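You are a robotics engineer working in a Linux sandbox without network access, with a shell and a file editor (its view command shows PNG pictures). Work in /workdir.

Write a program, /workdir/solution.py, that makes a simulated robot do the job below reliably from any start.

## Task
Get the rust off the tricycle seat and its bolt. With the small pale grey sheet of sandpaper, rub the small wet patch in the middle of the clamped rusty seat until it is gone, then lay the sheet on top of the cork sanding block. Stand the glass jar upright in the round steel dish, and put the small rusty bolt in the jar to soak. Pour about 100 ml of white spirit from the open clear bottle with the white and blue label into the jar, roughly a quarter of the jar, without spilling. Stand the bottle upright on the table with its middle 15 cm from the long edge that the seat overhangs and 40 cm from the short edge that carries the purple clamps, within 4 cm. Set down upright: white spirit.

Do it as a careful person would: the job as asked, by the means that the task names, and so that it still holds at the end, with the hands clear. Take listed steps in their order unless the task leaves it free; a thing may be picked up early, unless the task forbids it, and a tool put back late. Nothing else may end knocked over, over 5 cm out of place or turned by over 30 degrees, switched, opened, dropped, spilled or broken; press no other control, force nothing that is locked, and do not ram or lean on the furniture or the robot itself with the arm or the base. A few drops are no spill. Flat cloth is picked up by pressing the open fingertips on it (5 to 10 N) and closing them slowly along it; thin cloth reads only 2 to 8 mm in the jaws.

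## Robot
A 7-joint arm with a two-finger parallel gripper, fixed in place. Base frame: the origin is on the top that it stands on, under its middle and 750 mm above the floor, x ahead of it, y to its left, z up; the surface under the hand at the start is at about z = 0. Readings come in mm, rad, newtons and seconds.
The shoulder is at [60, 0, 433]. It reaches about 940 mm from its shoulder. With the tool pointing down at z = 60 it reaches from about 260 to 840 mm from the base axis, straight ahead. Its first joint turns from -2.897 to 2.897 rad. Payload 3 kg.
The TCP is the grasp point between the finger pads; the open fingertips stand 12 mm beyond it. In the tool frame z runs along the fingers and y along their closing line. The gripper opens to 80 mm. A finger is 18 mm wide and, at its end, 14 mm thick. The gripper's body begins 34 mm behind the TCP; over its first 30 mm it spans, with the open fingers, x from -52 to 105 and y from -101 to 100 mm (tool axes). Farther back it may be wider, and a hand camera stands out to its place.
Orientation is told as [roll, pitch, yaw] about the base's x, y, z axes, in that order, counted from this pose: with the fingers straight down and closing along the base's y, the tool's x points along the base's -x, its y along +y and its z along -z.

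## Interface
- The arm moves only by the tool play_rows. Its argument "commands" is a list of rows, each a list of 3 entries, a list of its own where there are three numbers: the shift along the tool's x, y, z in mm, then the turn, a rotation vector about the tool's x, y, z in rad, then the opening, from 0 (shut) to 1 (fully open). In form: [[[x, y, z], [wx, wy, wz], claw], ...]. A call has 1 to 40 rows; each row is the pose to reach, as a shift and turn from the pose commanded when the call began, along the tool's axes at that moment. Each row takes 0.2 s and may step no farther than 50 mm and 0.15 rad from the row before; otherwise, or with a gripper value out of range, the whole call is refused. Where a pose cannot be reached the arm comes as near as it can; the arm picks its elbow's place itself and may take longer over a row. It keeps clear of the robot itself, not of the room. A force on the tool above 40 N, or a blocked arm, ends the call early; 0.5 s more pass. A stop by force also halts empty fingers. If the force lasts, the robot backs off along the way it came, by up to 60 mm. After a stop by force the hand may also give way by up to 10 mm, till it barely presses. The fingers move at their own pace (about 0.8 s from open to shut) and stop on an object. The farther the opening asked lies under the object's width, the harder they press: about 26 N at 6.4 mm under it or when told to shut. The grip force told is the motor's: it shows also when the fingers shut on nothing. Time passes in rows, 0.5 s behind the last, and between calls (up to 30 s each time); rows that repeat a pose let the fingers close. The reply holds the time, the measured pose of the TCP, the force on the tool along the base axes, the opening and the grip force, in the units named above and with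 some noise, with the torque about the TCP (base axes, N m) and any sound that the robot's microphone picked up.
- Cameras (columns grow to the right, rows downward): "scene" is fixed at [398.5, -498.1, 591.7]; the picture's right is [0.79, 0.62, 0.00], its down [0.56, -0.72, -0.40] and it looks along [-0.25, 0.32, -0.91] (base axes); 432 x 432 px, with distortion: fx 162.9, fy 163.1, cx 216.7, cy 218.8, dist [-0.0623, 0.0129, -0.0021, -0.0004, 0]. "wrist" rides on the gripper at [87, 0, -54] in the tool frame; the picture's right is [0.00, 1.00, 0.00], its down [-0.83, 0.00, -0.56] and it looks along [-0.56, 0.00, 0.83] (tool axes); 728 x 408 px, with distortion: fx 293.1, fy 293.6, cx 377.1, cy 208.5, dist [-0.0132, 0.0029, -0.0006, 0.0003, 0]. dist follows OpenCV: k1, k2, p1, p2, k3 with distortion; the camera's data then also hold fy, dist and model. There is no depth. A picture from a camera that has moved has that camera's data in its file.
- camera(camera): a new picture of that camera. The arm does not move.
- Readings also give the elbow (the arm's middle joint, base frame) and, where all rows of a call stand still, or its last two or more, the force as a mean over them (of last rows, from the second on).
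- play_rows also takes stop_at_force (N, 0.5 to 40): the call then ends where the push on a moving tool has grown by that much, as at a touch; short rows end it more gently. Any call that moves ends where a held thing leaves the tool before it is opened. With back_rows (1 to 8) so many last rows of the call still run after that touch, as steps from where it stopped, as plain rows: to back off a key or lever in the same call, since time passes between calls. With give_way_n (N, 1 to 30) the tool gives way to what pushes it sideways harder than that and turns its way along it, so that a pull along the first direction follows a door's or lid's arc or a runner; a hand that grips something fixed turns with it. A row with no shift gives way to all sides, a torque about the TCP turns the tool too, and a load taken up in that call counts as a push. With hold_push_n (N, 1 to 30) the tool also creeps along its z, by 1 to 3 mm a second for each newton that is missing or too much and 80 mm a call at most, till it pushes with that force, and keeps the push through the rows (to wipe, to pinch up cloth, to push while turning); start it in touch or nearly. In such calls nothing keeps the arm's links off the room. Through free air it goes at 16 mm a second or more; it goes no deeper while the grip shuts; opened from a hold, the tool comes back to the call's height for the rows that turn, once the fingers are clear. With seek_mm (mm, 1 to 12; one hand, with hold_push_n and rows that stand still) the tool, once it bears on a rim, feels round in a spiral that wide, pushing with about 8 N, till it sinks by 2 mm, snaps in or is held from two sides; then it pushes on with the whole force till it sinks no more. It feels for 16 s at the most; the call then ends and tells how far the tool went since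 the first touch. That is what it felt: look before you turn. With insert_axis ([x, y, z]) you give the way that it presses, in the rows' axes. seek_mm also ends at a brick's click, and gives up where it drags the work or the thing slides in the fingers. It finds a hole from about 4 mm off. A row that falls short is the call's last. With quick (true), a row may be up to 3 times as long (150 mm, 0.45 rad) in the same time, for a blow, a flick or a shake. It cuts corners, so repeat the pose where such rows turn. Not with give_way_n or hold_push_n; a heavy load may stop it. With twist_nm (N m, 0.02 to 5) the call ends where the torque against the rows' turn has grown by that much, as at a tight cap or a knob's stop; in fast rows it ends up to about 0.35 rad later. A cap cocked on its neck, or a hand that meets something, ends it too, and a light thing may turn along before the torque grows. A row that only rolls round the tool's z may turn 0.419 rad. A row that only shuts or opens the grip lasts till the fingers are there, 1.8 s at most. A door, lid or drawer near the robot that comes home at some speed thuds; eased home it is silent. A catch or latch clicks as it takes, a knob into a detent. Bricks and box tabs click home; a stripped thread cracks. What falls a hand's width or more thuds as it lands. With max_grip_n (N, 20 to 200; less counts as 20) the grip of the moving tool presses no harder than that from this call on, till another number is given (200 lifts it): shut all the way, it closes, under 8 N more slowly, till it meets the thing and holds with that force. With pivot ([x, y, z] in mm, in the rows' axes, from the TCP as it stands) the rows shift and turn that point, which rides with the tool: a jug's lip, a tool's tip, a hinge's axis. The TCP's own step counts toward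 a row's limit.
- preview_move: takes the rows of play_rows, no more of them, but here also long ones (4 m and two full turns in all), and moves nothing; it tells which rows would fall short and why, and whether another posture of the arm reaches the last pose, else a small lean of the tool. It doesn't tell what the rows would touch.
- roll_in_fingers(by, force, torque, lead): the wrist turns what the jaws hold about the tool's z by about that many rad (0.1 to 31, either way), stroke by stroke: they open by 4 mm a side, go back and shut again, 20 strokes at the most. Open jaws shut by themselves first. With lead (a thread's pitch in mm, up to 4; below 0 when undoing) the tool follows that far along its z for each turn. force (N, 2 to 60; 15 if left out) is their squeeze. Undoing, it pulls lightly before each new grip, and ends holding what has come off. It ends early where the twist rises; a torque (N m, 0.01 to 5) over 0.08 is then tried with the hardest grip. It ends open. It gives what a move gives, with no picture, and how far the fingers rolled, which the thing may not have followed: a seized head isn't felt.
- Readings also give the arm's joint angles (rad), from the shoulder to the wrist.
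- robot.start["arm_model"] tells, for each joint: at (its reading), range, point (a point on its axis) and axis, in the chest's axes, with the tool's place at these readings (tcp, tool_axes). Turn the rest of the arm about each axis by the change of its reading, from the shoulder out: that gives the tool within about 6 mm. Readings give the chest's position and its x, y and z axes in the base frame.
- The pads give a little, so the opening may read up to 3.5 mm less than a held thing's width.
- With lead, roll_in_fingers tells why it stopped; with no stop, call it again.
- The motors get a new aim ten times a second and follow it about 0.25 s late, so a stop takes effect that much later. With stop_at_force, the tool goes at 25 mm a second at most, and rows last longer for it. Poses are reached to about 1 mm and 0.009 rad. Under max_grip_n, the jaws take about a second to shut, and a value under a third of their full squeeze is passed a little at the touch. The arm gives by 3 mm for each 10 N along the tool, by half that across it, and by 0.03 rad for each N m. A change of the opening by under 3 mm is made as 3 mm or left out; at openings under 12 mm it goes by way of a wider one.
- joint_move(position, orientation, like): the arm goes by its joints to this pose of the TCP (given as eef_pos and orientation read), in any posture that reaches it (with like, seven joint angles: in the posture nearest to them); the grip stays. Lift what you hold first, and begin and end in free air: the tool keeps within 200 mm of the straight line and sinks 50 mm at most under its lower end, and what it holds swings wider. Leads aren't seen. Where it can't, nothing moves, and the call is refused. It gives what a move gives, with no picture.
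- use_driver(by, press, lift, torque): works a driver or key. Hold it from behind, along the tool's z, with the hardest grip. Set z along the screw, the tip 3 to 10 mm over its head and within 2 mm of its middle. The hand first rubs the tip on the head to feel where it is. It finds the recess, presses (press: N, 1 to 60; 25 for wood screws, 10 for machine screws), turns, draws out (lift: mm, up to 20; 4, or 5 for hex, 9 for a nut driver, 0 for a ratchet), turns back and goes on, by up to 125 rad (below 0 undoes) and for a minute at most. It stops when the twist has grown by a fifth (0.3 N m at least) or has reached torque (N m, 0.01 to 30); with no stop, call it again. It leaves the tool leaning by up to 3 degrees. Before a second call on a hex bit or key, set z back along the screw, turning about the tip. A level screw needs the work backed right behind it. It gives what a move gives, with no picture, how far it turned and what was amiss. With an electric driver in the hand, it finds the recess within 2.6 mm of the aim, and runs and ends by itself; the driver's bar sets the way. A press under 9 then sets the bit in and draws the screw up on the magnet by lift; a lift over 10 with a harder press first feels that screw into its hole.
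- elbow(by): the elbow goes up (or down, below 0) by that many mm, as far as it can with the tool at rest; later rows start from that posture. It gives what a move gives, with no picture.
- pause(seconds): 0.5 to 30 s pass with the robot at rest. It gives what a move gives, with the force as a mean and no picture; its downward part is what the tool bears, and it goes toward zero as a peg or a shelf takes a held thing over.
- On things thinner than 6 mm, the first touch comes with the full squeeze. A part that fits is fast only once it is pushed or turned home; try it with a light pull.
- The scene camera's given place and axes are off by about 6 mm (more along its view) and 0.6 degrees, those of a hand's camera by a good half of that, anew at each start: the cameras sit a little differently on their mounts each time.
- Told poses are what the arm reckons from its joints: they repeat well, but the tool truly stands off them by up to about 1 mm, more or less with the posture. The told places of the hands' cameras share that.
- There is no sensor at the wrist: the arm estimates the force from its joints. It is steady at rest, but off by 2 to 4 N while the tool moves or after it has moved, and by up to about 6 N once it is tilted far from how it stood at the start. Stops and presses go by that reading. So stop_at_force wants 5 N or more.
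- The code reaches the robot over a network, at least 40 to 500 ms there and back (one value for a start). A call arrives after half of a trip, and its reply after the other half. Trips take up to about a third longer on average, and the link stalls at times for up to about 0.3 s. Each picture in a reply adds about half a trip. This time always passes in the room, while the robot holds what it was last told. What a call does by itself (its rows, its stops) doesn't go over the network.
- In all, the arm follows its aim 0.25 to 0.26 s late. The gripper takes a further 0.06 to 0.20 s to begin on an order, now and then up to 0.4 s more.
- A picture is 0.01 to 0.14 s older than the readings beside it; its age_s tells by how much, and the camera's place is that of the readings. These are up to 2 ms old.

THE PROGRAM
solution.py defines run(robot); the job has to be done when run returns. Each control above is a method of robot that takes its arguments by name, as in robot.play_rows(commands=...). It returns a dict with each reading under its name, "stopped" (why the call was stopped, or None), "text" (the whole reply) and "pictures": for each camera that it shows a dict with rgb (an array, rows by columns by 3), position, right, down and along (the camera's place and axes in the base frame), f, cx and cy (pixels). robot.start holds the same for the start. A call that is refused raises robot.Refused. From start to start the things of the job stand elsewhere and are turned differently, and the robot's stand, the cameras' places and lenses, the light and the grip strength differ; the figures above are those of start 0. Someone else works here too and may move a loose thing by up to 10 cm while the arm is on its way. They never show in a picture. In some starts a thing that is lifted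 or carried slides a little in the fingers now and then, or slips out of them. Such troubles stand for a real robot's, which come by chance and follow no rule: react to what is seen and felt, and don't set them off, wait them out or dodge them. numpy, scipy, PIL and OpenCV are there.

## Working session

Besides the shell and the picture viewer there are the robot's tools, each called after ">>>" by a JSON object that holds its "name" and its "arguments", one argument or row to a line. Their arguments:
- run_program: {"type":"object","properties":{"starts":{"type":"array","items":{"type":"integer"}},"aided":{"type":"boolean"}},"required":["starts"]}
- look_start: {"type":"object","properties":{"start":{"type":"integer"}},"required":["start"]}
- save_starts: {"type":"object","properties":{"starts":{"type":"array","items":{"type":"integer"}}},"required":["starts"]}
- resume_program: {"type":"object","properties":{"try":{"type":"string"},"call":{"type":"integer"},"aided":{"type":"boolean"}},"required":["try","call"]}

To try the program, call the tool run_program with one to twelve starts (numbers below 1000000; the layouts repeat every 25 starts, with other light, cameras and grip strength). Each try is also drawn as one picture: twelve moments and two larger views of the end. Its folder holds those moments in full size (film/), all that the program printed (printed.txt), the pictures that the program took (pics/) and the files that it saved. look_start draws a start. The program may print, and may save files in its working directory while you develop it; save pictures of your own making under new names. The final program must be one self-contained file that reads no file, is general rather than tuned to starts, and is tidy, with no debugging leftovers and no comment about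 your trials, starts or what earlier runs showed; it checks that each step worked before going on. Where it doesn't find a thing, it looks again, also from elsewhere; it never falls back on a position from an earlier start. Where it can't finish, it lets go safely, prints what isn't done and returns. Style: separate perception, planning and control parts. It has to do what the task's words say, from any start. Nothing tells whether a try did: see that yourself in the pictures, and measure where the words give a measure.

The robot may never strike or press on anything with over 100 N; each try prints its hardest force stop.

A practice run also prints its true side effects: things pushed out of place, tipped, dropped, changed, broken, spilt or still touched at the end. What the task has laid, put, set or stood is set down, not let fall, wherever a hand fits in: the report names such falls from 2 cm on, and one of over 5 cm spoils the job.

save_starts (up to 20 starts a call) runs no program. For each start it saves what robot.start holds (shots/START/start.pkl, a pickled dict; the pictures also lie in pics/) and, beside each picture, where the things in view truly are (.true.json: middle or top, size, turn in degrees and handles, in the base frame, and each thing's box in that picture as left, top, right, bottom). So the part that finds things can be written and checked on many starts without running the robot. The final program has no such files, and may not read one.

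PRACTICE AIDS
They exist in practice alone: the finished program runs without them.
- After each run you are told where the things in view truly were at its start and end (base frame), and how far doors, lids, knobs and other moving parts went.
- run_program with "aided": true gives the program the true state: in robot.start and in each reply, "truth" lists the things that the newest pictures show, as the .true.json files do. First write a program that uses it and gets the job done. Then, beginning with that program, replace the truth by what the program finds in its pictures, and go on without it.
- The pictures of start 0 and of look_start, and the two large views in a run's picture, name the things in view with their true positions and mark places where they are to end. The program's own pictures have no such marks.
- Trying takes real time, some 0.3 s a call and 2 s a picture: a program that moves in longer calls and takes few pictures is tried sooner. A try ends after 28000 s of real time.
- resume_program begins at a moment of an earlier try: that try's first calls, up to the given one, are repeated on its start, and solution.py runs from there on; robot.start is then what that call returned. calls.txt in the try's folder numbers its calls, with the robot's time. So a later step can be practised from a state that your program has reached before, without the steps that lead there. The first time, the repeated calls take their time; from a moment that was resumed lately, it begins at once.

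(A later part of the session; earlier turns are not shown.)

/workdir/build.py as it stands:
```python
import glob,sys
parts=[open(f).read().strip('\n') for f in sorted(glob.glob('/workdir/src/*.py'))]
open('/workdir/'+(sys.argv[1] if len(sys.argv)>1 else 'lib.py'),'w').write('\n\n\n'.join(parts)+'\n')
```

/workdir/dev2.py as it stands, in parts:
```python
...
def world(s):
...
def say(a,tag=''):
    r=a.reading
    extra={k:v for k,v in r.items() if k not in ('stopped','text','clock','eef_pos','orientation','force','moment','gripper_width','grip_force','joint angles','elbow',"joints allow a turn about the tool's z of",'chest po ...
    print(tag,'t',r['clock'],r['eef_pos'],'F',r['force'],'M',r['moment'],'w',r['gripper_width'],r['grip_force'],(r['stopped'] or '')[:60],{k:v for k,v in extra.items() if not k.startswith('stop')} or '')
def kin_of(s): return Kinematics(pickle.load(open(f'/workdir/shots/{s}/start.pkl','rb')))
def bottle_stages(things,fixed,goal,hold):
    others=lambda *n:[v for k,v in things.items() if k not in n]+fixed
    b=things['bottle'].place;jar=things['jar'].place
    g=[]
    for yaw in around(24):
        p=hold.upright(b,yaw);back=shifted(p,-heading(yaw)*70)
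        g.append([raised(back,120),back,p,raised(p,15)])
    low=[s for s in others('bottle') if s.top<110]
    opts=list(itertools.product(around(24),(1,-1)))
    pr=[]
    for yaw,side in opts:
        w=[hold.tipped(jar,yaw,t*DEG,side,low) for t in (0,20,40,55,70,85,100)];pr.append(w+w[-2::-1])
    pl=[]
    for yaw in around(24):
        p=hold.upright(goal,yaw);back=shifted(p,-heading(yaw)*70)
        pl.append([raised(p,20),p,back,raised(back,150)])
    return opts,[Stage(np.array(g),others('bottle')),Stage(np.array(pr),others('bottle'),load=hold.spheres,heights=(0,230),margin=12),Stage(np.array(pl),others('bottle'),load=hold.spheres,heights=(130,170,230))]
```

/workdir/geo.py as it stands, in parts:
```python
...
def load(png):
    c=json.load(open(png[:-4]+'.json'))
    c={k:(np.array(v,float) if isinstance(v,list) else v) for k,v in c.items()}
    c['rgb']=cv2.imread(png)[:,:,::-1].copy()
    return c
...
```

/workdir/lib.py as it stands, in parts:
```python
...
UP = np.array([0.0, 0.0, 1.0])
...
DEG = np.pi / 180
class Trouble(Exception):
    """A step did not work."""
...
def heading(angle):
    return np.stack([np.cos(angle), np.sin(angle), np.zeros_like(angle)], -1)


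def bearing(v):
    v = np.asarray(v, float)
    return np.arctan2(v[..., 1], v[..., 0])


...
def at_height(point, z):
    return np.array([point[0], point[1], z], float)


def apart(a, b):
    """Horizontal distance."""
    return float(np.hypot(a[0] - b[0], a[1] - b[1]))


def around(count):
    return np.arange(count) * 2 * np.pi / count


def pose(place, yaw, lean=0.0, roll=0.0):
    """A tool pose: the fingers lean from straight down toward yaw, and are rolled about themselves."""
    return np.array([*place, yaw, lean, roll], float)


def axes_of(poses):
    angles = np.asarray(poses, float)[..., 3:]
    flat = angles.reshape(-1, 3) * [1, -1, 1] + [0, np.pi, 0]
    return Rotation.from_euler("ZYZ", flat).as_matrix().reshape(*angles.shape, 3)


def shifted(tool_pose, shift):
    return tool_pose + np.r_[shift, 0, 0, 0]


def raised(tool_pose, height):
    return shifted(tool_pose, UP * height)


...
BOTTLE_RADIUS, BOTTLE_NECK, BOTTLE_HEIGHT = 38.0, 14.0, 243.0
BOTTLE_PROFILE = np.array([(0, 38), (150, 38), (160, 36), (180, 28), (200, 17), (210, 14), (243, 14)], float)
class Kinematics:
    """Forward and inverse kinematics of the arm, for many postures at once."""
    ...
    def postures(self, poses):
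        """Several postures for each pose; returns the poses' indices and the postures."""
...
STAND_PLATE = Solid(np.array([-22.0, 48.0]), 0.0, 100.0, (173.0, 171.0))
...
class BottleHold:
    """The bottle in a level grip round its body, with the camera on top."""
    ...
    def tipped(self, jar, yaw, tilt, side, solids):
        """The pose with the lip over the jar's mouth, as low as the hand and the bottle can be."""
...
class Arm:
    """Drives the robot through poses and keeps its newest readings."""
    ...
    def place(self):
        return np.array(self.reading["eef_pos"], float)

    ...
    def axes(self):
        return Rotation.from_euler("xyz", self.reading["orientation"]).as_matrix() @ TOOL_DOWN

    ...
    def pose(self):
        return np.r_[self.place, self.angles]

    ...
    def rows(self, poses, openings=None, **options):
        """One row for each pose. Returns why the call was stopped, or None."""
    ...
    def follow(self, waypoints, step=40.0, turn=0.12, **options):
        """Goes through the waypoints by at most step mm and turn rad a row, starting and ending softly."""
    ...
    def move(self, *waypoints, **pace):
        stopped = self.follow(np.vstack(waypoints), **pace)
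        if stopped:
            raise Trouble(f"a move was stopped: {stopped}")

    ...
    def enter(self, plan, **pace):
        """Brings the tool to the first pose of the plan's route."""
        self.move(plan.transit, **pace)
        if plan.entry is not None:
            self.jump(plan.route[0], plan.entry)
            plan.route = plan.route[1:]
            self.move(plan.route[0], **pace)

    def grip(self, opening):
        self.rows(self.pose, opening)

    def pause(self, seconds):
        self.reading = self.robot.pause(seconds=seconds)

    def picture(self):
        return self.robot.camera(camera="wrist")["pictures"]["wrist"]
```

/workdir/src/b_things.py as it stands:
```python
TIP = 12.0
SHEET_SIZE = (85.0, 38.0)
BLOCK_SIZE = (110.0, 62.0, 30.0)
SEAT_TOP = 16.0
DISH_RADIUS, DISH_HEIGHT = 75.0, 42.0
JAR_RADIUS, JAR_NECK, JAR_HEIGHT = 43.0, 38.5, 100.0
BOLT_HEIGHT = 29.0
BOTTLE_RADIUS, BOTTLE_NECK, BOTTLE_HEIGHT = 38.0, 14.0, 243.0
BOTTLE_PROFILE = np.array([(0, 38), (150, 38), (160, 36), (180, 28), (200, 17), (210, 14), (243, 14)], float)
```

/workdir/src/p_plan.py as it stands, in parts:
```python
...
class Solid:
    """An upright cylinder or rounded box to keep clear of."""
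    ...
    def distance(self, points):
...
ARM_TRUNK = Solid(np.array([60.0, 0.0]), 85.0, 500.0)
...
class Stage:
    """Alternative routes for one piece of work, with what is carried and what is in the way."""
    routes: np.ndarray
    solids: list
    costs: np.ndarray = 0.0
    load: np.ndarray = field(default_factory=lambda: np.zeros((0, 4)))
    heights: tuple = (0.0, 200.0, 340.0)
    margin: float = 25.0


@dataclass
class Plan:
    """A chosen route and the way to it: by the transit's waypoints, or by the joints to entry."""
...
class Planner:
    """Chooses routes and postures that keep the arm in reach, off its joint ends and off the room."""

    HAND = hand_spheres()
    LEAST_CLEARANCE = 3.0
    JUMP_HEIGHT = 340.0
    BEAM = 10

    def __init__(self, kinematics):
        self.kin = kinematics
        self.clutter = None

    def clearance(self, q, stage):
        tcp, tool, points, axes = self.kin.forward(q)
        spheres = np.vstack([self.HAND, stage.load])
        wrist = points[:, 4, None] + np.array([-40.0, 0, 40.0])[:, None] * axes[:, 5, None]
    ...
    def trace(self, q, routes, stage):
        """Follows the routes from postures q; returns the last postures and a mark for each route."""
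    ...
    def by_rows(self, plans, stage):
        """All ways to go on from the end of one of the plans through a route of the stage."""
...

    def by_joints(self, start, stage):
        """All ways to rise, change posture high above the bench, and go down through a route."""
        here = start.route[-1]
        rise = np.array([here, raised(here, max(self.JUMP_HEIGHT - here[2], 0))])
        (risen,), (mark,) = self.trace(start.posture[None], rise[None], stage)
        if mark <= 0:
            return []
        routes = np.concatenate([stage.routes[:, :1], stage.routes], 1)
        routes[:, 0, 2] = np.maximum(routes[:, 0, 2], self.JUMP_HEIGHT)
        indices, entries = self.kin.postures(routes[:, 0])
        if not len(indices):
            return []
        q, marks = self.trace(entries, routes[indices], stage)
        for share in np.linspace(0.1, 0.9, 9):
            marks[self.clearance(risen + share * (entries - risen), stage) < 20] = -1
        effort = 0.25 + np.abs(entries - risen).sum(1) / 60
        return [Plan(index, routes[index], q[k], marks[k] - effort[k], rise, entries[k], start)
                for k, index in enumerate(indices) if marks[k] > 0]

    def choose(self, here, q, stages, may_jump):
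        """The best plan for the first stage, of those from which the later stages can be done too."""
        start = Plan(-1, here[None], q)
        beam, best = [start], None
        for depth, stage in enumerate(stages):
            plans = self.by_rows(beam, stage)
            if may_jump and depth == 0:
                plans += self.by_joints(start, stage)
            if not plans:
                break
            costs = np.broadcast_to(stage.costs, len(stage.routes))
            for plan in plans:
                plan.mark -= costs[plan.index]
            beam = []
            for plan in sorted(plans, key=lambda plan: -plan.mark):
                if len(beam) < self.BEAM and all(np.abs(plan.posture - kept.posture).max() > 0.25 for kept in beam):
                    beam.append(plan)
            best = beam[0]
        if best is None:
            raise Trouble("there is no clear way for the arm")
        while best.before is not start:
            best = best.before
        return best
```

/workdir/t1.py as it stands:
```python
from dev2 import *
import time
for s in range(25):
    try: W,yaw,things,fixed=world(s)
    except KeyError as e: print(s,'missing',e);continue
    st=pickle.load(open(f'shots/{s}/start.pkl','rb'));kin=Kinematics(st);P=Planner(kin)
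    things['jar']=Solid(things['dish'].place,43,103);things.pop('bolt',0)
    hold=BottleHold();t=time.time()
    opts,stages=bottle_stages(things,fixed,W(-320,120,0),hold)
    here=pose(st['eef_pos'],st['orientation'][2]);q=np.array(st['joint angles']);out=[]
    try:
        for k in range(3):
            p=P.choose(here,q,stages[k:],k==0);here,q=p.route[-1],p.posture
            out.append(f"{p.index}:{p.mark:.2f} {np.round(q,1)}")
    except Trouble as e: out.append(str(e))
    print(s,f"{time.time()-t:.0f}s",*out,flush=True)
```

```bash
cd /workdir; cat > t2.py <<'E'
from dev2 import *
s=int(sys.argv[1])
W,yaw,things,fixed=world(s)
st=pickle.load(open(f'shots/{s}/start.pkl','rb'));kin=Kinematics(st);P=Planner(kin)
things['jar']=Solid(things['dish'].place,43,103);things.pop('bolt',0)
hold=BottleHold()
opts,stages=bottle_stages(things,fixed,W(-320,120,0),hold)
S=stages[1];print(things['jar'].place);print(S.routes[0][:7])
for i,r in enumerate(S.routes):
    idx,q=kin.postures(r[:1])
    if not len(q): continue
    q2,m=P.trace(q,np.repeat(r[None],len(q),0),S)
    k=m.argmax()
    print(np.round(opts[i][0]/DEG),opts[i][1],len(q),np.round(m.max(),2),q[k],q2[k],P.clearance(q2[k][None],S))
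E
python t2.py 18
```

```text
[187. 169.   0.]
[[181.   195.   227.     0.     1.57   3.14]
 [181.   243.06 182.62   0.     1.57   3.49]
 [181.   283.64 165.54   0.     1.57   3.84]
 [181.   306.17 126.97   0.     1.57   4.1 ]
 [181.   320.16 121.17   0.     1.57   4.36]
 [181.   324.68 131.77   0.     1.57   4.63]
 [181.   319.4  156.62   0.     1.57   4.89]]
120.0 -1 2 -1.0 [ 0.89  0.53 -0.77  2.79  1.2   1.89 -0.17] [ 0.85  0.59 -0.71  2.73  1.24  1.91 -0.29] [-20.04]
135.0 1 1 -1.0 [ 0.63  0.43 -0.54  2.79  0.9   1.73 -0.15] [ 0.63  0.51 -0.54  2.79  0.9   1.72 -0.11] [-34.05]
135.0 -1 3 -1.0 [-0.29  0.41  0.36  2.72  0.82  1.49  0.12] [-0.28  0.49  0.38  2.67  0.83  1.45  0.01] [2.32]
150.0 1 3 -1.0 [-0.31  0.42  0.38  2.72  0.55  1.52  0.15] [-0.31  0.46  0.33  2.72  0.51  1.48  0.23] [2.32]
150.0 -1 3 -1.0 [-0.29  0.47  0.47  2.63  0.64  1.51  0.22] [-0.28  0.55  0.49  2.58  0.65  1.47  0.12] [2.32]
165.0 1 4 -1.0 [-0.24  0.47  0.43  2.61  0.4   1.59  0.21] [-0.23  0.51  0.37  2.61  0.36  1.56  0.3 ] [2.32]
165.0 -1 4 -1.0 [-0.16  0.52  0.47  2.53  0.5   1.58  0.27] [-0.16  0.59  0.49  2.49  0.51  1.54  0.17] [2.32]
180.0 1 5 -1.0 [ 1.04  0.58 -0.59  2.46  0.54  1.88 -0.17] [ 1.04  0.64 -0.6   2.46  0.53  1.86 -0.12] [2.32]
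180.0 -1 4 -1.0 [ 1.33  0.7  -0.75  2.38  0.71  2.02 -0.22] [ 1.3   0.74 -0.69  2.34  0.75  2.01 -0.31] [2.32]
195.0 1 5 -1.0 [ 0.92  0.54 -0.36  2.4   0.35  1.85 -0.09] [ 0.92  0.59 -0.39  2.39  0.34  1.82 -0.02] [2.32]
195.0 -1 5 -1.0 [ 1.21  0.62 -0.53  2.33  0.52  1.94 -0.14] [ 1.19  0.66 -0.48  2.3   0.56  1.92 -0.23] [2.32]
210.0 1 5 -1.0 [ 0.8   0.53 -0.13  2.35  0.17  1.84 -0.02] [ 0.8   0.58 -0.16  2.34  0.14  1.81  0.06] [2.32]
210.0 -1 5 -1.0 [ 1.13  0.58 -0.33  2.31  0.34  1.9  -0.08] [ 1.12  0.62 -0.28  2.28  0.37  1.88 -0.17] [2.32]
225.0 1 4 -1.0 [ 0.69  0.55  0.1   2.31 -0.02  1.86  0.05] [ 0.7   0.59  0.06  2.29 -0.04  1.83  0.14] [2.32]
225.0 -1 5 -1.0 [ 1.04  0.56 -0.12  2.3   0.16  1.87 -0.02] [ 1.03  0.6  -0.08  2.27  0.19  1.84 -0.11] [2.32]
240.0 1 4 -1.0 [ 0.62  0.58  0.29  2.29 -0.19  1.89  0.1 ] [ 0.63  0.62  0.24  2.27 -0.23  1.86  0.19] [2.32]
240.0 -1 4 -1.0 [ 0.93  0.55  0.11  2.31 -0.03  1.86  0.05] [ 0.92  0.6   0.15  2.29 -0.    1.83 -0.04] [2.32]
255.0 1 3 -1.0 [ 0.6   0.61  0.44  2.3  -0.36  1.92  0.13] [ 0.61  0.64  0.39  2.27 -0.39  1.9   0.23] [2.32]
255.0 -1 4 -1.0 [ 0.85  0.56  0.31  2.34 -0.2   1.86  0.11] [ 0.84  0.61  0.34  2.33 -0.19  1.83  0.03] [2.32]
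270.0 1 3 -1.0 [ 0.61  0.63  0.55  2.33 -0.51  1.95  0.15] [ 0.63  0.67  0.49  2.29 -0.55  1.93  0.25] [2.32]
270.0 -1 3 -1.0 [ 0.81  0.57  0.47  2.39 -0.37  1.87  0.15] [ 0.8   0.63  0.49  2.38 -0.36  1.85  0.08] [2.32]
285.0 1 4 -1.0 [ 0.65  0.64  0.64  2.38 -0.66  1.96  0.15] [ 0.67  0.68  0.58  2.34 -0.7   1.95  0.25] [2.32]
285.0 -1 3 -1.0 [ 0.79  0.59  0.6   2.46 -0.53  1.89  0.18] [ 0.79  0.65  0.61  2.45 -0.52  1.86  0.12] [2.32]
300.0 1 4 -1.0 [ 0.69  0.64  0.71  2.46 -0.8   1.97  0.15] [ 0.72  0.68  0.65  2.41 -0.84  1.97  0.26] [2.32]
300.0 -1 4 -1.0 [ 0.79  0.6   0.7   2.54 -0.68  1.9   0.21] [ 0.79  0.66  0.7   2.54 -0.68  1.88  0.16] [2.32]
315.0 1 4 -1.0 [ 0.74  0.63  0.77  2.55 -0.94  1.98  0.16] [ 0.77  0.67  0.71  2.5  -0.98  1.98  0.27] [2.32]
315.0 -1 4 -1.0 [ 0.79  0.61  0.79  2.64 -0.84  1.92  0.24] [ 0.8   0.68  0.78  2.64 -0.84  1.91  0.2 ] [2.32]
330.0 1 5 -1.0 [ 0.76  0.63  0.84  2.65 -1.09  2.    0.18] [ 0.8   0.68  0.78  2.6  -1.13  2.    0.29] [2.32]
330.0 -1 2 -1.0 [ 0.85  0.59  0.83  2.75 -0.98  1.91  0.26] [ 0.87  0.67  0.8   2.75 -0.98  1.91  0.22] [-18.66]
345.0 1 2 -1.0 [ 0.6   0.84  1.03  2.75 -1.3   2.23  0.27] [ 0.65  0.86  0.97  2.7  -1.34  2.22  0.37] [2.32]
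345.0 -1 1 -1.0 [ 0.29  1.44  1.09  2.79 -1.3   2.78  0.65] [ 0.3   1.48  1.02  2.78 -1.31  2.77  0.6 ] [-34.63]
```

```bash
cd /workdir; cat > src/q_routes.py <<'E'
class BottleHold:
    """The bottle in a level grip round its body, with the camera on top."""

    DEPTH = 6.0

    def __init__(self, height=100.0):
        self.height = height

    @property
    def spheres(self):
        body = [(z - self.height, 0, self.DEPTH, np.interp(z, *BOTTLE_PROFILE.T))
                for z in np.arange(30.0, BOTTLE_HEIGHT, 20.0)]
        foot = [(-self.height, BOTTLE_RADIUS * np.cos(a), self.DEPTH + BOTTLE_RADIUS * np.sin(a), 0)
                for a in around(12)]
        return np.array(body + foot)

    def upright(self, foot, yaw):
        return pose(foot - heading(yaw) * self.DEPTH + UP * self.height, yaw, np.pi / 2, np.pi)


class PourPath:
    """Poses that tip the bottle to one side with its lip over the jar, as low as there is room for."""

    TILTS = np.arange(0, 105, 5) * DEG
    LIP_SHORT_OF_MIDDLE = 12.0
    GAP = 14.0

    def __init__(self, hold, jar, yaw, side, solids):
        self.yaw, self.side = yaw, side
        self.lip = np.array([BOTTLE_HEIGHT - hold.height, side * BOTTLE_NECK, hold.DEPTH])
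        self.aim = at_height(jar, 0) - heading(yaw - side * np.pi / 2) * self.LIP_SHORT_OF_MIDDLE
        spheres = np.vstack([Planner.HAND, hold.spheres])
        radii = spheres[:, 3]
        self.heights = np.zeros(len(self.TILTS))
        poses = self.at(self.TILTS)
        centres = poses[:, None, :3] + spheres[:, :3] @ axes_of(poses).transpose(0, 2, 1)
        needed = radii - centres[..., 2]
        for solid in solids:
            beside = np.maximum(solid.distance(centres * [1, 1, 0]) - self.GAP, 0)
            over = solid.top + np.sqrt(np.maximum(radii ** 2 - beside ** 2, 0)) - centres[..., 2]
            needed = np.where(beside <= radii, np.maximum(needed, over), needed)
        lowest = np.maximum.accumulate(needed.max(1)[::-1])[::-1] + self.GAP
        self.heights = np.maximum(lowest, np.interp(self.TILTS, [10 * DEG, 40 * DEG], [lowest[0], 0]))

    def at(self, tilts):
        tilts = np.atleast_1d(tilts)
        poses = np.array([pose(self.aim + UP * np.interp(tilt, self.TILTS, self.heights),
                               self.yaw, np.pi / 2, np.pi + self.side * tilt) for tilt in tilts])
        poses[:, :3] -= axes_of(poses) @ self.lip
        return poses

    def between(self, first, last):
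        return self.at(np.linspace(first, last, int(abs(last - first) / (5 * DEG)) + 2))
E
python build.py
python - <<'E'
s=open('/workdir/dev2.py').read()
s=s.replace("""        w=[hold.tipped(jar,yaw,t*DEG,side,low) for t in (0,20,40,55,70,85,100)];pr.append(w+w[-2::-1])""","""        w=PourPath(hold,jar,yaw,side,low).at(np.arange(0,101,10)*DEG);pr.append(np.vstack([w,w[-2::-1]]))""").replace("if s.top<110]","if s.top<110]+[STAND_PLATE]")
s=s.replace("Stage(np.array(pr),others('bottle'),","Stage(np.array(pr),others('bottle'),costs=np.array([r[7,2]+r[9,2] for r in pr])/200-1.2,")
open('/workdir/dev2.py','w').write(s)
s=open('/workdir/t1.py').read()
s=s.replace('''out.append(f"{p.index}:{p.mark:.2f} {np.round(q,1)}")''','''out.append(f"{p.index}:{p.mark:.2f} {np.round(q,1)}".replace('  ',' ')+(f" z{p.route[7,2]:.0f}" if k==1 else ''))''')
open('/workdir/t1.py','w').write(s)
E
timeout 570 python t1.py
```

```text
0 3s 13:1.32 [-0.4 1.2 -0.2 1.4 -0.8 1.8 -0.5] 23:0.94 [-0.4 0.5 -0.2 2.4 -0.4 1.7 -0.2] z137 19:0.76 [-0.2 0.2 -0.2 2.9 -2.2 1.5 0. ]
1 3s 19:1.19 [-0.2 0.8 0.1 2.3 -2.  1.6 -0. ] 29:0.71 [-0.1 0.5 0.4 2.5 -0.4 1.8 0.1] z184 19:1.02 [-0.2 0.3 0.3 2.7 -1.8 1.6 -0.2]
2 4s 20:1.30 [ 1.4 1.1 -0.4 1.7 -0.8 1.5 -0.5] 26:0.51 [ 1.5 0.8 -0.6 2.1 0.9 2.1 0. ] z168 22:1.01 [ 1.6 0.7 -0.5 2.1 -1.2 1.4 -0.5]
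3 2s 23:1.16 [ 0.8 0.9 0.1 2.2 -2.1 1.6 -0.1] 31:0.50 [ 0.4 0.5 -0.  2.5 -0.4 1.7 -0.1] z184 22:1.02 [ 0.9 0.5 0.3 2.4 -1.5 1.7 -0.3]
4 2s 0:1.17 [ 1.2 0.8 0.1 2.3 -1.9 1.6 -0. ] there is no clear way for the arm
5 3s 18:1.12 [ 0.1 0.9 -0.4 2.4 -1.7 1.3 0.1] 30:0.43 [ 0.3 0.4 -0.3 2.7 -0.8 1.5 -0.1] z119 18:1.06 [ 0.3 0.4 -0.4 2.7 -1.6 1.4 -0.1]
6 3s 22:1.16 [ 1.  0.9 -0.4 2.2 -1.8 1.3 -0. ] 38:0.43 [ 1.1 0.4 -0.4 2.7 -1.1 1.4 -0.1] z119 22:1.06 [ 1.3 0.4 -0.3 2.5 -1.6 1.4 -0.2]
7 3s 20:1.28 [ 0.9 1. -0.3 2. -1.3 1.4 -0.3] 38:0.41 [ 1.  0.4 -0.4 2.8 -1.2 1.4 -0. ] z119 22:0.71 [ 1.2 0.4 -0.2 2.5 -1.6 1.5 -0.2]
8 3s 18:1.24 [ 1.1 0.9 -0.2 2. -0.6 1.7 -0.2] 27:0.88 [ 0.9 0.6 -0.3 2.3 0.4 1.9 -0.1] z121 20:1.03 [ 1.1 0.6 -0.2 2.2 -1.1 1.7 -0.4]
9 3s 13:1.29 [ 0.3 1.3 -0.7 1.8 -0.2 1.6 -0.7] 28:0.45 [ 0.8 0.7 -0.8 2.5 -0.3 1.5 -0.5] z119 18:1.05 [ 1.1 0.7 -1.  2.6 -1.2 1. -0.3]
10 3s 17:1.24 [ 2.2 -1. -2.6 2.3 -2.  2. -0.2] 32:0.43 [ 1.9 -0.5 -2.3 2.8 -1.5 1.9 0.1] z119 20:1.00 [ 2. -0.5 -2.2 2.8 -2.4 1.8 -0.3]
11 3s 17:1.30 [-0.3 0.9 -0.2 2.1 -1.7 1.4 -0.1] 27:0.50 [-0.1 0.5 0.1 2.5 -0.3 1.8 -0. ] z179 18:1.02 [-0.  0.4 0.  2.6 -1.6 1.6 -0.2]
12 1s 16:1.24 [ 0.9 1.4 -0.8 1.8 -0.3 1.3 -0.8] there is no clear way for the arm
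13 5s 19:1.20 [ 0.  0.9 -0.4 2.2 -2.  1.3 0.1] 31:0.72 [ 0.5 0.5 0.1 2.3 -0.2 1.8 -0. ] z179 16:1.03 [ 0.2 0.7 -0.2 2. -1.  1.7 -0.5]
14 3s 15:1.30 [-0.3 0.9 -0.1 2.1 -1.1 1.6 -0.2] 23:0.83 [-0.4 0.5 -0.1 2.5 -0.3 1.7 -0.1] z124 17:1.03 [-0.1 0.4 0.  2.5 -1.4 1.6 -0.2]
15 3s 21:1.06 [ 0.8 0.9 0.1 2. -1.5 1.6 -0.2] 42:0.46 [ 1.  0.5 0.3 2.5 -1.2 1.8 -0.1] z119 21:1.05 [ 0.9 0.6 0.2 2.1 -1.3 1.8 -0.4]
16 4s 21:1.17 [ 1.  1. -0.4 2.1 -1.5 1.3 -0.1] 39:0.80 [ 1.5 0.6 -0.  2.1 -0.4 1.9 -0.1] z184 20:1.04 [ 1.2 0.6 -0.3 2.2 -1.1 1.6 -0.4]
17 3s 18:1.30 [-0.3 0.8 -0.2 2.4 -2.  1.5 0.1] 23:0.90 [-0.5 0.5 -0.2 2.4 -0.4 1.7 -0.2] z151 18:1.02 [-0.2 0.3 -0.  2.7 -1.8 1.5 -0.1]
18 3s 19:1.27 [ 1.5 1.3 -0.8 1.9 -0.5 1.2 -0.6] 33:0.96 [ 1.9 0.8 -0.8 2.3 0.2 1.9 -0.4] z152 19:1.04 [ 1.7 1. -0.9 2. -0.5 1.5 -0.8]
19 3s 16:1.12 [ 0.6 1.2 -0.2 1.4 -0.5 2. -0.4] 34:0.45 [ 0.9 0.6 -0.1 2.2 -0.5 1.8 -0.2] z119 there is no clear way for the arm
20 3s 14:1.29 [-0.2 1.2 -0.4 1.4 -0.8 1.6 -0.6] 28:0.42 [ 0.1 0.4 -0.3 2.6 -0.6 1.6 -0.1] z119 there is no clear way for the arm
21 1s 20:1.17 [ 0.6 1.1 0.  1.6 -1.5 1.6 -0.4] there is no clear way for the arm
22 5s 20:1.29 [ 1.1 1.1 -0.6 2. -1.1 1.1 -0.3] 24:0.97 [ 1.3 0.7 -0.7 2.3 0.7 2. -0.1] z166 19:1.03 [ 1.4 0.8 -0.5 2. -0.8 1.6 -0.6]
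23 3s 15:1.32 [ 0.3 1. -0.6 2.3 -0.8 1.1 -0.3] 25:1.01 [ 0.5 0.6 -0.6 2.5 -0.1 1.7 -0.4] z148 19:0.61 [ 0.8 0.4 -0.9 2.8 -1.9 1.2 0.1]
24 3s 11:0.92 [-1.  1.2 -0.3 1.5 -0.8 1.7 -0.6] 22:0.46 [-0.8 0.6 -0.3 2.2 -0.8 1.7 -0.3] z119 there is no clear way for the arm
```

```bash
cd /workdir; cat > solution.py <<'E'
import sys;sys.path.insert(0,'/workdir')
from dev2 import *
def run(robot):
    S=18
    a=Arm(robot);P=Planner(Kinematics(robot.start));W,yaw,things,fixed=world(S)
    others=lambda *n:[v for k,v in things.items() if k not in n]+fixed
    def go(stages,jump=True,**kw):
        p=P.choose(a.pose,a.joints,stages,jump);a.enter(p,**kw);print('plan',p.index,round(p.mark,2),p.entry,p.posture);return p
    # jar
    j=things['jar'].place;dish=things['dish'].place
    rs=[]
    for y in around(12):
        for side in (1,-1):
            g=pose(j+heading(y+side*np.pi/2)*36.5+UP*97,y);rs.append([raised(g,90),g,raised(g,30)])
    p=go([Stage(np.array(rs),others('jar'))]);a.grip(36);a.picture()
    a.move(p.route[1],step=20);a.grip(0);a.pause(0.5);say(a,'jar');a.picture()
    off=a.axes.T@(j-a.place);a.move(p.route[2],step=10);say(a,'lifted')
    load=np.array([(*(off+[0,0,-z]),43) for z in (43,60)])
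    tgt=dish+[13,0,3]
    rs=[]
    for y in around(12):
        g=pose(np.zeros(3),y);g=shifted(g,tgt-axes_of(g)@off);rs.append([raised(g,110),g])
    p=go([Stage(np.array(rs),others('jar','dish'),load=load,heights=(160,210,350))],False,step=25);a.picture()
    a.move(raised(p.route[1],10),step=15);say(a,'above');print(a.follow(raised(p.route[1],-6),step=2,stop_at_force=5));say(a,'down')
    a.grip(30);a.move(raised(a.pose,60),step=15);a.picture()
    things['jar']=Solid(tgt,43,103)
    # bolt
    b=things.pop('bolt').place
    rs=[[pose(b+UP*z,y) for z in (120,33,60)] for y in around(12)]
    p=go([Stage(np.array(rs),others())]);a.picture();a.move(raised(p.route[1],25));a.picture();a.move(p.route[1],step=10)
    a.rows([a.pose]*6,[24,18,12,6,0,0]);say(a,'bolt');a.move(p.route[2]);a.picture();say(a,'bolt up')
    rs=[[pose(at_height(tgt,z),y) for z in (170,79)] for y in around(12)]
    p=go([Stage(np.array(rs),others('jar'))]);a.picture();a.move(raised(p.route[1],25));print(a.follow(p.route[1],step=4,stop_at_force=5));say(a,'in')
    a.grip(13);say(a,'open');a.move(p.route[0]);a.picture();a.grip(80)
    hold=BottleHold();opts,stages=bottle_stages(things,fixed,W(-320,120,0),hold)
    p=go(stages);a.picture();a.move(p.route[1]);a.picture();say(a,'back')
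    a.move(p.route[2]*0.6+p.route[1]*0.4,step=15);a.picture()
    a.move(p.route[2],step=8);say(a,'at');a.picture();a.grip(0);a.pause(1);say(a,'shut');a.picture()
    a.move(p.route[3],step=5);a.pause(1);say(a,'lifted');a.picture()
    p=go(stages[1:],False,step=20,turn=0.06);print(opts[p.index]);say(a,'over');a.picture()
E
```

```text
(no output)
```

>>> {"name": "run_program", "arguments": {
  "starts": [18],
  "aided": true
}}

```text
start 18: the program crashed; ended at 9 s after 8 calls; force stops 0; side effects: brush jar is still touched; picture: runs/025_start18/film.png
truly, at the start (base frame, mm): sandpaper middle [380.0, 270.0, 1.0], its own corners [[352.0, 307.0, 0.0], [371.0, 225.0, 0.0], [408.0, 233.0, 0.0], [389.0, 315.0, 0.0]], 100% lying open; sanding block middle [608.0, 259.0, 15.0], turned -113.0 degrees; glass jar middle [267.0, 430.0, 50.0], turned 8.0 degrees; steel parts dish middle [187.0, 169.0, 21.0], turned 94.0 degrees; rusty bolt middle [323.0, 208.0, 15.0], turned 168.0 degrees; white spirit bottle middle [533.0, 110.0, 122.0], turned -97.0 degrees
truly, at the end (base frame, mm): sandpaper middle [380.0, 270.0, 1.0], its own corners [[352.0, 307.0, 0.0], [371.0, 225.0, 0.0], [408.0, 233.0, 0.0], [389.0, 315.0, 0.0]], 100% lying open; sanding block middle [608.0, 259.0, 15.0], turned -113.0 degrees; glass jar middle [266.0, 431.0, 81.0], turned 8.0 degrees; steel parts dish middle [187.0, 169.0, 21.0], turned 94.0 degrees; rusty bolt middle [323.0, 208.0, 15.0], turned 168.0 degrees; white spirit bottle middle [533.0, 110.0, 122.0], turned -97.0 degrees; side bar clamp middle [467.0, 545.0, -112.0], turned -77.0 degrees; side clamp release lever middle [458.0, 583.0, -40.0], turned to -0.0 degrees (shut 0.0, open 12.0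); side clamp jaw middle [459.0, 577.0, -72.0], slid to 45.6 (shut 0.0, open 195.0); tricycle seat middle [594.0, 450.0, 8.0], turned -90.0 degrees; side clamp trigger middle [447.0, 630.0, -93.0], turned to -0.0 degrees (shut 0.0, open 17.0); corner bar clamp middle [630.0, 551.0, -112.0], turned -88.0 degrees; corner clamp release lever middle [629.0, 589.0, -40.0], turned to -0.0 degrees (shut 0.0, open 12.0)
truly, parts that move: side clamp release lever turns from 0 (shut) to 12 (open) degrees: -0 at the start, -0 to -0 on the way, -0 at the end; side clamp jaw slides from 0 (shut) to 195 (open) mm: 45.6 at the start, 45.6 to 45.6 on the way, 45.6 at the end; side clamp trigger turns from 0 (shut) to 17 (open) degrees: -0 at the start, -0 to -0 on the way, -0 at the end; corner clamp release lever turns from 0 (shut) to 12 (open) degrees: -0 at the start, -0 to -0 on the way, -0 at the end; corner clamp jaw slides from 0 (shut) to 195 (open) mm: 45.6 at the start, 45.6 to 45.6 on the way, 45.6 at the end
plan 1 1.46 None [ 1.    0.4   0.06  2.54 -0.12  0.21  1.17]
jar t 7.7 [267.3, 393.0, 97.8] F [0.0, -1.7, 3.6] M [-0.12, -0.08, -0.05] w 4.9 26.5  {'mean force': [0.01, -1.67, 3.6]}
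lifted t 9.3 [266.7, 393.4, 126.8] F [0.6, -1.0, -0.4] M [0.07, 0.08, -0.04] w 4.9 26.4  
Traceback (most recent call last):
  File "solution.py", line 23, in run
    p=go([Stage(np.array(rs),others('jar','dish'),load=load,heights=(160,210,350))],False,step=25);a.picture()
  File "solution.py", line 8, in go
    p=P.choose(a.pose,a.joints,stages,jump);a.enter(p,**kw);print('plan',p.index,round(p.mark,2),p.entry,p.posture);return p
  File "/workdir/lib.py", line 333, in choose
    raise Trouble("there is no clear way for the arm")
lib.Trouble: there is no clear way for the arm
```

```bash
cd /workdir
python - <<'E'
s=open('/workdir/src/p_plan.py').read()
i=s.index('    def choose(')
s=s[:i]+'''    def search(self, start, stages, may_jump):
        """How many of the stages can be done one after another, and the best plan for the last of them."""
        beam = [start]
        for depth, stage in enumerate(stages):
            plans = self.by_rows(beam, stage)
            if may_jump[depth]:
                plans += [plan for before in beam[:2] for plan in self.by_joints(before, stage)]
            if not plans:
                return depth, beam[0]
            costs = np.broadcast_to(stage.costs, len(stage.routes))
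            for plan in plans:
                plan.mark -= costs[plan.index]
            beam = []
            for plan in sorted(plans, key=lambda plan: -plan.mark):
                if len(beam) < self.BEAM and all(np.abs(plan.posture - kept.posture).max() > 0.25 for kept in beam):
                    beam.append(plan)
        return len(stages), beam[0]

    def choose(self, here, q, ways):
        """Of several ways, each a list of stages, the index of the best and the plan for its first stage."""
        start = Plan(-1, here[None], q)
        results = []
        for stages in ways:
            results.append(self.search(start, stages))
            if results[-1][1].mark > self.GOOD_MARK * len(stages):
                break
        way = max(range(len(results)), key=lambda k: (results[k][0], results[k][1].mark))
        depth, plan = results[way]
        if depth == 0:
            raise Trouble("there is no clear way for the arm")
        while plan.before is not start:
            plan = plan.before
        return way, plan
'''
s=s.replace("def search(self, start, stages, may_jump)","def search(self, start, stages)").replace("if may_jump[depth]:","if stage.may_jump:")
s=s.replace("    margin: float = 25.0\n","    margin: float = 25.0\n    may_jump: bool = True\n").replace("    BEAM = 10\n","    JUMP_RADIUS = (330.0, 700.0)\n    BEAM = 12\n    GOOD_MARK = 1.1\n")
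s=s.replace("""        routes[:, 0, 2] = np.maximum(routes[:, 0, 2], self.JUMP_HEIGHT)
""","""        routes[:, 0] = self.aloft(routes[:, 0])
""")
s=s.replace("""        rise = np.array([here, raised(here, max(self.JUMP_HEIGHT - here[2], 0))])
""","""        rise = np.array([here, self.aloft(here)])
""")
s=s.replace("""    def by_joints(self""","""    def aloft(self, poses):
        \"\"\"The poses, moved to where the arm is free to change its posture.\"\"\"
        poses = poses.copy()
        outward = poses[..., :2] - self.kin.shoulder[:2]
        radius = np.linalg.norm(outward, axis=-1, keepdims=True)
        poses[..., :2] += outward * (np.clip(radius, *self.JUMP_RADIUS) / radius - 1)
        poses[..., 2] = np.maximum(poses[..., 2], self.JUMP_HEIGHT)
        return poses

    def by_joints(self""")
s=s.replace("marks[k] - effort[k], rise","start.mark + marks[k] - effort[k], rise")
open('/workdir/src/p_plan.py','w').write(s)

s=open('/workdir/src/q_routes.py').read()
s=s+'''

def outward(place):
    return bearing(place - ARM_TRUNK.place.tolist().__add__([0]))


class SheetHold:
    """The sheet pinched into a fold; the fingers lean about their closing line, askew to the sheet's length."""

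    def __init__(self, lean=0.0, skew=0.0):
        self.lean, self.skew = lean, skew
        self.span = 50.0 if abs(skew) < 20 * DEG else 36.0

    def on(self, point, yaw):
        """The pose with the lowest edge of the fingertips on the point."""
        angles = pose(np.zeros(3), yaw, self.lean)
        edge = np.array([FINGER_HALF_WIDTH * np.sign(self.lean), 0, TIP])
        return shifted(angles, point - axes_of(angles) @ edge)

    def pinch(self, sheet, solids):
        yaws = sheet.yaw + self.skew + np.array([-1, 1]) * np.pi / 2
        routes = [[raised(self.on(sheet.place, yaw), z) for z in (110, 0, 60)] for yaw in yaws]
        return Stage(np.array(routes), solids, abs(self.lean) + 1.5 * abs(self.skew), margin=15)

    def wipe(self, patch, solids):
        routes = []
        for yaw, way in itertools.product(outward(patch) + around(12), (1, -1)):
            touch = self.on(patch, yaw)
            end = shifted(touch, heading(yaw) * way * WIPE_STROKE)
            routes.append([raised(touch, 70), touch, end, raised(end, 70)])
        return Stage(np.array(routes), solids, margin=15)

    def lay(self, block, solids):
        top = at_height(block.place, BLOCK_SIZE[2])
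        yaws = block.yaw + self.skew + np.array([-1, 1]) * np.pi / 2
        turns = np.array([0, -20, 20, -40, 40]) * DEG
        routes = [[raised(self.on(top, yaw + turn), z) for z in (90, 0, 90)] for turn in turns for yaw in yaws]
        return Stage(np.array(routes), solids, np.repeat(np.abs(turns), 2) * 2, margin=15)


class JarHold:
    """The jar held by the wall of its neck, to one side of the fingers."""

    GRIP_RADIUS = 36.5
    GRIP_HEIGHT = 96.0

    def __init__(self, side, lean):
        self.side, self.lean = side, lean

    def at(self, foot, yaw):
        wall = foot + heading(yaw + self.side * np.pi / 2) * self.GRIP_RADIUS
        return pose(wall + UP * self.GRIP_HEIGHT, yaw, self.lean)

    @property
    def spheres(self):
        tool = self.at(np.zeros(3), 0.0)
        ring = np.vstack([heading(around(16)) * JAR_RADIUS + UP * z for z in (0, 35, 70)])
        return np.c_[(ring - tool[:3]) @ axes_of(tool), np.zeros(len(ring))]

    def take(self, jar, solids):
        routes = [[raised(self.at(jar, yaw), z) for z in (80, 0, 25)] for yaw in around(12)]
        return Stage(np.array(routes), solids, 0.6 * abs(self.lean))

    def stand(self, spot, solids):
        routes = [[raised(self.at(spot, yaw), z) for z in (DISH_HEIGHT + 18, 0)] for yaw in around(18)]
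        return Stage(np.array(routes), solids, load=self.spheres, heights=(0, 220, 360), margin=8, may_jump=False)


class BoltHold:
    """The standing bolt held by the top of its shank."""

    def __init__(self, lean):
        self.lean = lean

    def at(self, foot, yaw):
        angles = pose(np.zeros(3), yaw, self.lean)
        pad = np.array([4.0 * np.sign(self.lean), 0, TIP - 6])
        return shifted(angles, foot + UP * BOLT_HEIGHT - axes_of(angles) @ pad)

    def take(self, bolt, solids):
        routes = [[raised(self.at(bolt, yaw), z) for z in (80, 0, 50)] for yaw in around(12)]
        return Stage(np.array(routes), solids, 1.2 * abs(self.lean), margin=15)

    def drop(self, jar, solids):
        palm = 34 * np.cos(self.lean) - 24 * np.sin(abs(self.lean))
        lowest = jar[2] + JAR_HEIGHT - min(palm - 4, 25)
        routes = []
        for yaw in around(12):
            inside = at_height(self.at(jar, yaw), lowest)
            routes.append([pose(inside + UP * z, yaw, self.lean) for z in (75, 0, 75)])
        return Stage(np.array(routes), solids, margin=15)
'''
s=s.replace("bearing(place - ARM_TRUNK.place.tolist().__add__([0]))","float(bearing(place[:2] - ARM_TRUNK.place))")
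s=s.replace('''

class PourPath''','''
    def take(self, bottle, solids):
        routes = []
        for yaw in around(24):
            grasp = self.upright(bottle, yaw)
            back = shifted(grasp, -heading(yaw) * 70)
            routes.append([raised(back, 120), back, grasp, raised(grasp, 15)])
        return Stage(np.array(routes), solids)

    def pour(self, jar, solids):
        """The stage, and the path behind each of its routes."""
        low = [solid for solid in solids + [STAND_PLATE] if solid.top < JAR_HEIGHT + 10]
        paths = [PourPath(self, jar, yaw, side, low) for yaw in around(36) for side in (1, -1)]
        tipping = np.array([path.at(PourPath.TILTS[::2]) for path in paths])
        costs = [(np.interp(75 * DEG, path.TILTS, path.heights) - 140) / 60 for path in paths]
        routes = np.concatenate([tipping, tipping[:, -2::-1]], 1)
        return Stage(routes, solids, costs, self.spheres, (0, 230), 10, False), paths

    def stand(self, goal, solids):
        spots = [goal] + [goal + heading(angle) * 18 for angle in around(6)]
        spot = max(spots, key=lambda spot: min([solid.distance(spot) for solid in solids] + [BOTTLE_RADIUS + 20])
                   - 0.1 * apart(spot, goal))
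        routes = []
        for yaw in around(24):
            down = self.upright(spot, yaw)
            routes.append([raised(down, 20), down])
        return Stage(np.array(routes), solids, 0.0, self.spheres, (130, 170, 230), 15, False)


class PourPath''')
open('/workdir/src/q_routes.py','w').write(s)
s=open('/workdir/src/b_things.py').read()
s=s.replace("TIP = 12.0\n","TIP = 12.0\nFINGER_HALF_WIDTH = 9.0\nWIPE_STROKE = 50.0\n")
open('/workdir/src/b_things.py','w').write(s)
s=open('/workdir/dev2.py').read()
s=s[:s.index('def bottle_stages')]+'''
def jar_spot(dish):
    spots=[dish+heading(a)*r for r in (0,6,12,17) for a in around(12)]
    return max(spots,key=lambda p:min(STAND_PLATE.distance(p),JAR_RADIUS+20)+0.3*min(apart(p,ARM_TRUNK.place),260)-0.2*apart(p,dish))+UP*2
def sheet_of(W,yaw): return Solid(W(-440,0,1),0,1,(42,19),yaw+13*DEG)
'''
open('/workdir/dev2.py','w').write(s)
E
python build.py
cat > t1.py <<'E'
from dev2 import *
import time
for s in map(int,sys.argv[1:]):
    W,yaw,things,fixed=world(s)
    st=pickle.load(open(f'shots/{s}/start.pkl','rb'));kin=Kinematics(st);P=Planner(kin)
    others=lambda *n:[v for k,v in things.items() if k not in n]+fixed
    here=pose(st['eef_pos'],st['orientation'][2]);q=np.array(st['joint angles']);out=[];t=time.time()
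    def do(tag,ways):
        global here,q
        try:
            w,p=P.choose(here,q,ways)
        except Trouble: out.append(tag+' FAIL');return None
        here,q=p.route[-1],p.posture;out.append(f"{tag}{w}{'j' if p.entry is not None else ''}:{p.mark:.1f}");return w,p
    holds=[SheetHold(l*DEG,k*DEG) for l in (0,20,-20,40,-40) for k in (0,-25,25,-45,45)]
    sheet=sheet_of(W,yaw);patch=W(-617,236,16)
    ways=[[h.pinch(sheet,others('bolt')),h.wipe(patch,others()),h.lay(things['block'],others())] for h in holds]
    r=do('pinch',ways)
    if r:
        out.append(f"({holds[r[0]].lean/DEG:.0f},{holds[r[0]].skew/DEG:.0f})");do('wipe',[ways[r[0]][1:]]);do('lay',[ways[r[0]][2:]])
    spot=jar_spot(things['dish'].place)
    holds=[JarHold(sd,l*DEG) for l in (0,-25,25,-40) for sd in (1,-1)]
    ways=[[h.take(things['jar'].place,others('jar')),h.stand(spot,others('jar'))] for h in holds]
    r=do('jar',ways)
    if r: do('st',[ways[r[0]][1:]]);here=raised(here,40)
    things['jar']=Solid(spot,43,102)
    if 'bolt' in things:
        holds=[BoltHold(l*DEG) for l in (0,-15,15,-28,28)];b=things.pop('bolt').place
        ways=[[h.take(b,others()),h.drop(spot,others('jar'))] for h in holds]
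        r=do('bolt',ways)
        if r: do('dr',[ways[r[0]][1:]])
    h=BottleHold();pour,paths=h.pour(spot,others('bottle'));goal=W(-320,120,0)
    w=[h.take(things['bottle'].place,others('bottle')),pour,h.stand(goal,others('bottle'))]
    if do('bot',[w]):
        r=do('pour',[w[1:]])
        if r: out.append(f"lip{paths[r[1].index].heights[15]:.0f}");do('stand',[w[2:]])
    print(s,f"{time.time()-t:.0f}s",*out,flush=True)
E
(timeout 570 python t1.py $(seq 0 12) > /tmp/o1 2>&1 &  timeout 570 python t1.py $(seq 13 24) > /tmp/o2 2>&1; wait); cat /tmp/o1 /tmp/o2
```

```text
0 21s pinch0:1.1 (0,0) wipe0:1.4 lay0:1.5 jar0:1.2 st FAIL bot0:1.3 pour0:1.0 lip147 stand0:1.4
1 23s pinch0:1.4 (0,0) wipe0:1.4 lay0:1.5 jar1:1.3 st FAIL bolt4:0.6 dr0:0.6 bot0j:1.1 pour0:0.5 lip143 stand0:1.4
2 40s pinch20:0.7 (-40,0) wipe0j:0.2 lay0:0.6 jar1:1.4 st FAIL bot0j:1.2 pour0:0.5 lip143 stand0:1.4
3 21s pinch0:0.7 (0,0) wipe0:1.4 lay0:1.5 jar2:1.2 st FAIL bolt0:1.0 dr0:1.1 bot FAIL
4 25s pinch5j:0.8 (20,0) wipe0:1.4 lay0j:1.2 jar5j:0.9 st FAIL bolt3j:0.6 dr0:0.3 bot0j:1.2 pour FAIL
5 15s pinch0:1.0 (0,0) wipe0:1.4 lay0:1.5 jar0:1.5 st FAIL bot FAIL
6 23s pinch0:1.1 (0,0) wipe0j:1.2 lay0:1.5 jar0:1.4 st FAIL bolt3:0.9 dr0:1.5 bot0j:1.2 pour0:0.5 lip143 stand0:1.4
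7 49s pinch20:0.7 (-40,0) wipe0:1.4 lay0:1.4 jar1:1.3 st FAIL bot0:1.3 pour0:0.5 lip143 stand0:1.4
8 27s pinch22:0.1 (-40,25) wipe0:1.4 lay0:1.4 jar1:1.3 st FAIL bolt4:0.8 dr0j:0.1 bot0j:1.1 pour0:1.0 lip143 stand0:1.4
9 24s pinch0:1.4 (0,0) wipe0:1.4 lay0:1.5 jar1:1.4 st FAIL bolt0:1.0 dr0:1.2 bot FAIL
10 50s pinch3:0.1 (0,-45) wipe0:1.4 lay0:1.4 jar4:1.2 st FAIL bolt4:0.9 dr0:1.4 bot0:1.3 pour0:0.9 lip160 stand0:1.4
11 21s pinch0:1.3 (0,0) wipe0:1.4 lay0:1.5 jar0:1.4 st FAIL bolt0:0.8 dr0:0.8 bot FAIL
12 14s pinch0:0.9 (0,0) wipe0:1.2 lay0:1.4 jar4:1.1 st FAIL bolt1:0.2 dr0:0.8 bot FAIL
13 27s pinch0:1.4 (0,0) wipe0:1.4 lay0:1.5 jar0:1.4 st FAIL bolt4:0.7 dr0:1.1 bot0:1.2 pour0:0.5 lip143 stand0:1.4
14 22s pinch0:1.0 (0,0) wipe0:1.4 lay0:1.5 jar2:1.1 st FAIL bolt0:1.0 dr0:1.1 bot FAIL
15 20s pinch0:1.4 (0,0) wipe0:0.6 lay0:1.5 jar3:1.2 st FAIL bot0j:1.1 pour0:0.5 lip143 stand0:1.5
16 23s pinch0:1.4 (0,0) wipe0:1.4 lay0:1.4 jar1:1.4 st FAIL bolt0:1.4 dr0:0.8 bot0:0.8 pour0:0.5 lip143 stand0:1.4
17 31s pinch10:0.5 (-20,0) wipe0:1.4 lay0:1.4 jar3:1.2 st FAIL bolt3:0.9 dr0:0.9 bot0j:1.0 pour0:0.9 lip151 stand0:1.4
18 21s pinch0:1.4 (0,0) wipe0:1.4 lay0:1.4 jar1:1.4 st FAIL bolt1:1.1 dr0:0.5 bot FAIL
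19 19s pinch0:1.4 (0,0) wipe0:1.4 lay0:1.4 jar2:1.1 st FAIL bot0j:1.1 pour0:0.5 lip143 stand0:1.5
20 20s pinch0:1.0 (0,0) wipe0:1.4 lay0:1.5 jar1:1.4 st FAIL bolt0:1.1 dr0:1.0 bot FAIL
21 19s pinch20:0.5 (-40,0) wipe0:1.4 lay0:1.5 jar7:1.0 st FAIL bot0j:1.2 pour FAIL
22 22s pinch0:1.4 (0,0) wipe0:1.4 lay0:1.5 jar1:1.4 st FAIL bot0:1.3 pour0:0.8 lip143 stand0:1.4
23 21s pinch0:1.1 (0,0) wipe0:1.4 lay0:1.5 jar3:1.2 st FAIL bolt1:1.1 dr0:0.5 bot FAIL
24 24s pinch0:0.6 (0,0) wipe0:1.4 lay0:1.5 jar0:1.4 st FAIL bot0j:0.7 pour0:0.5 lip143 stand0:1.5
```

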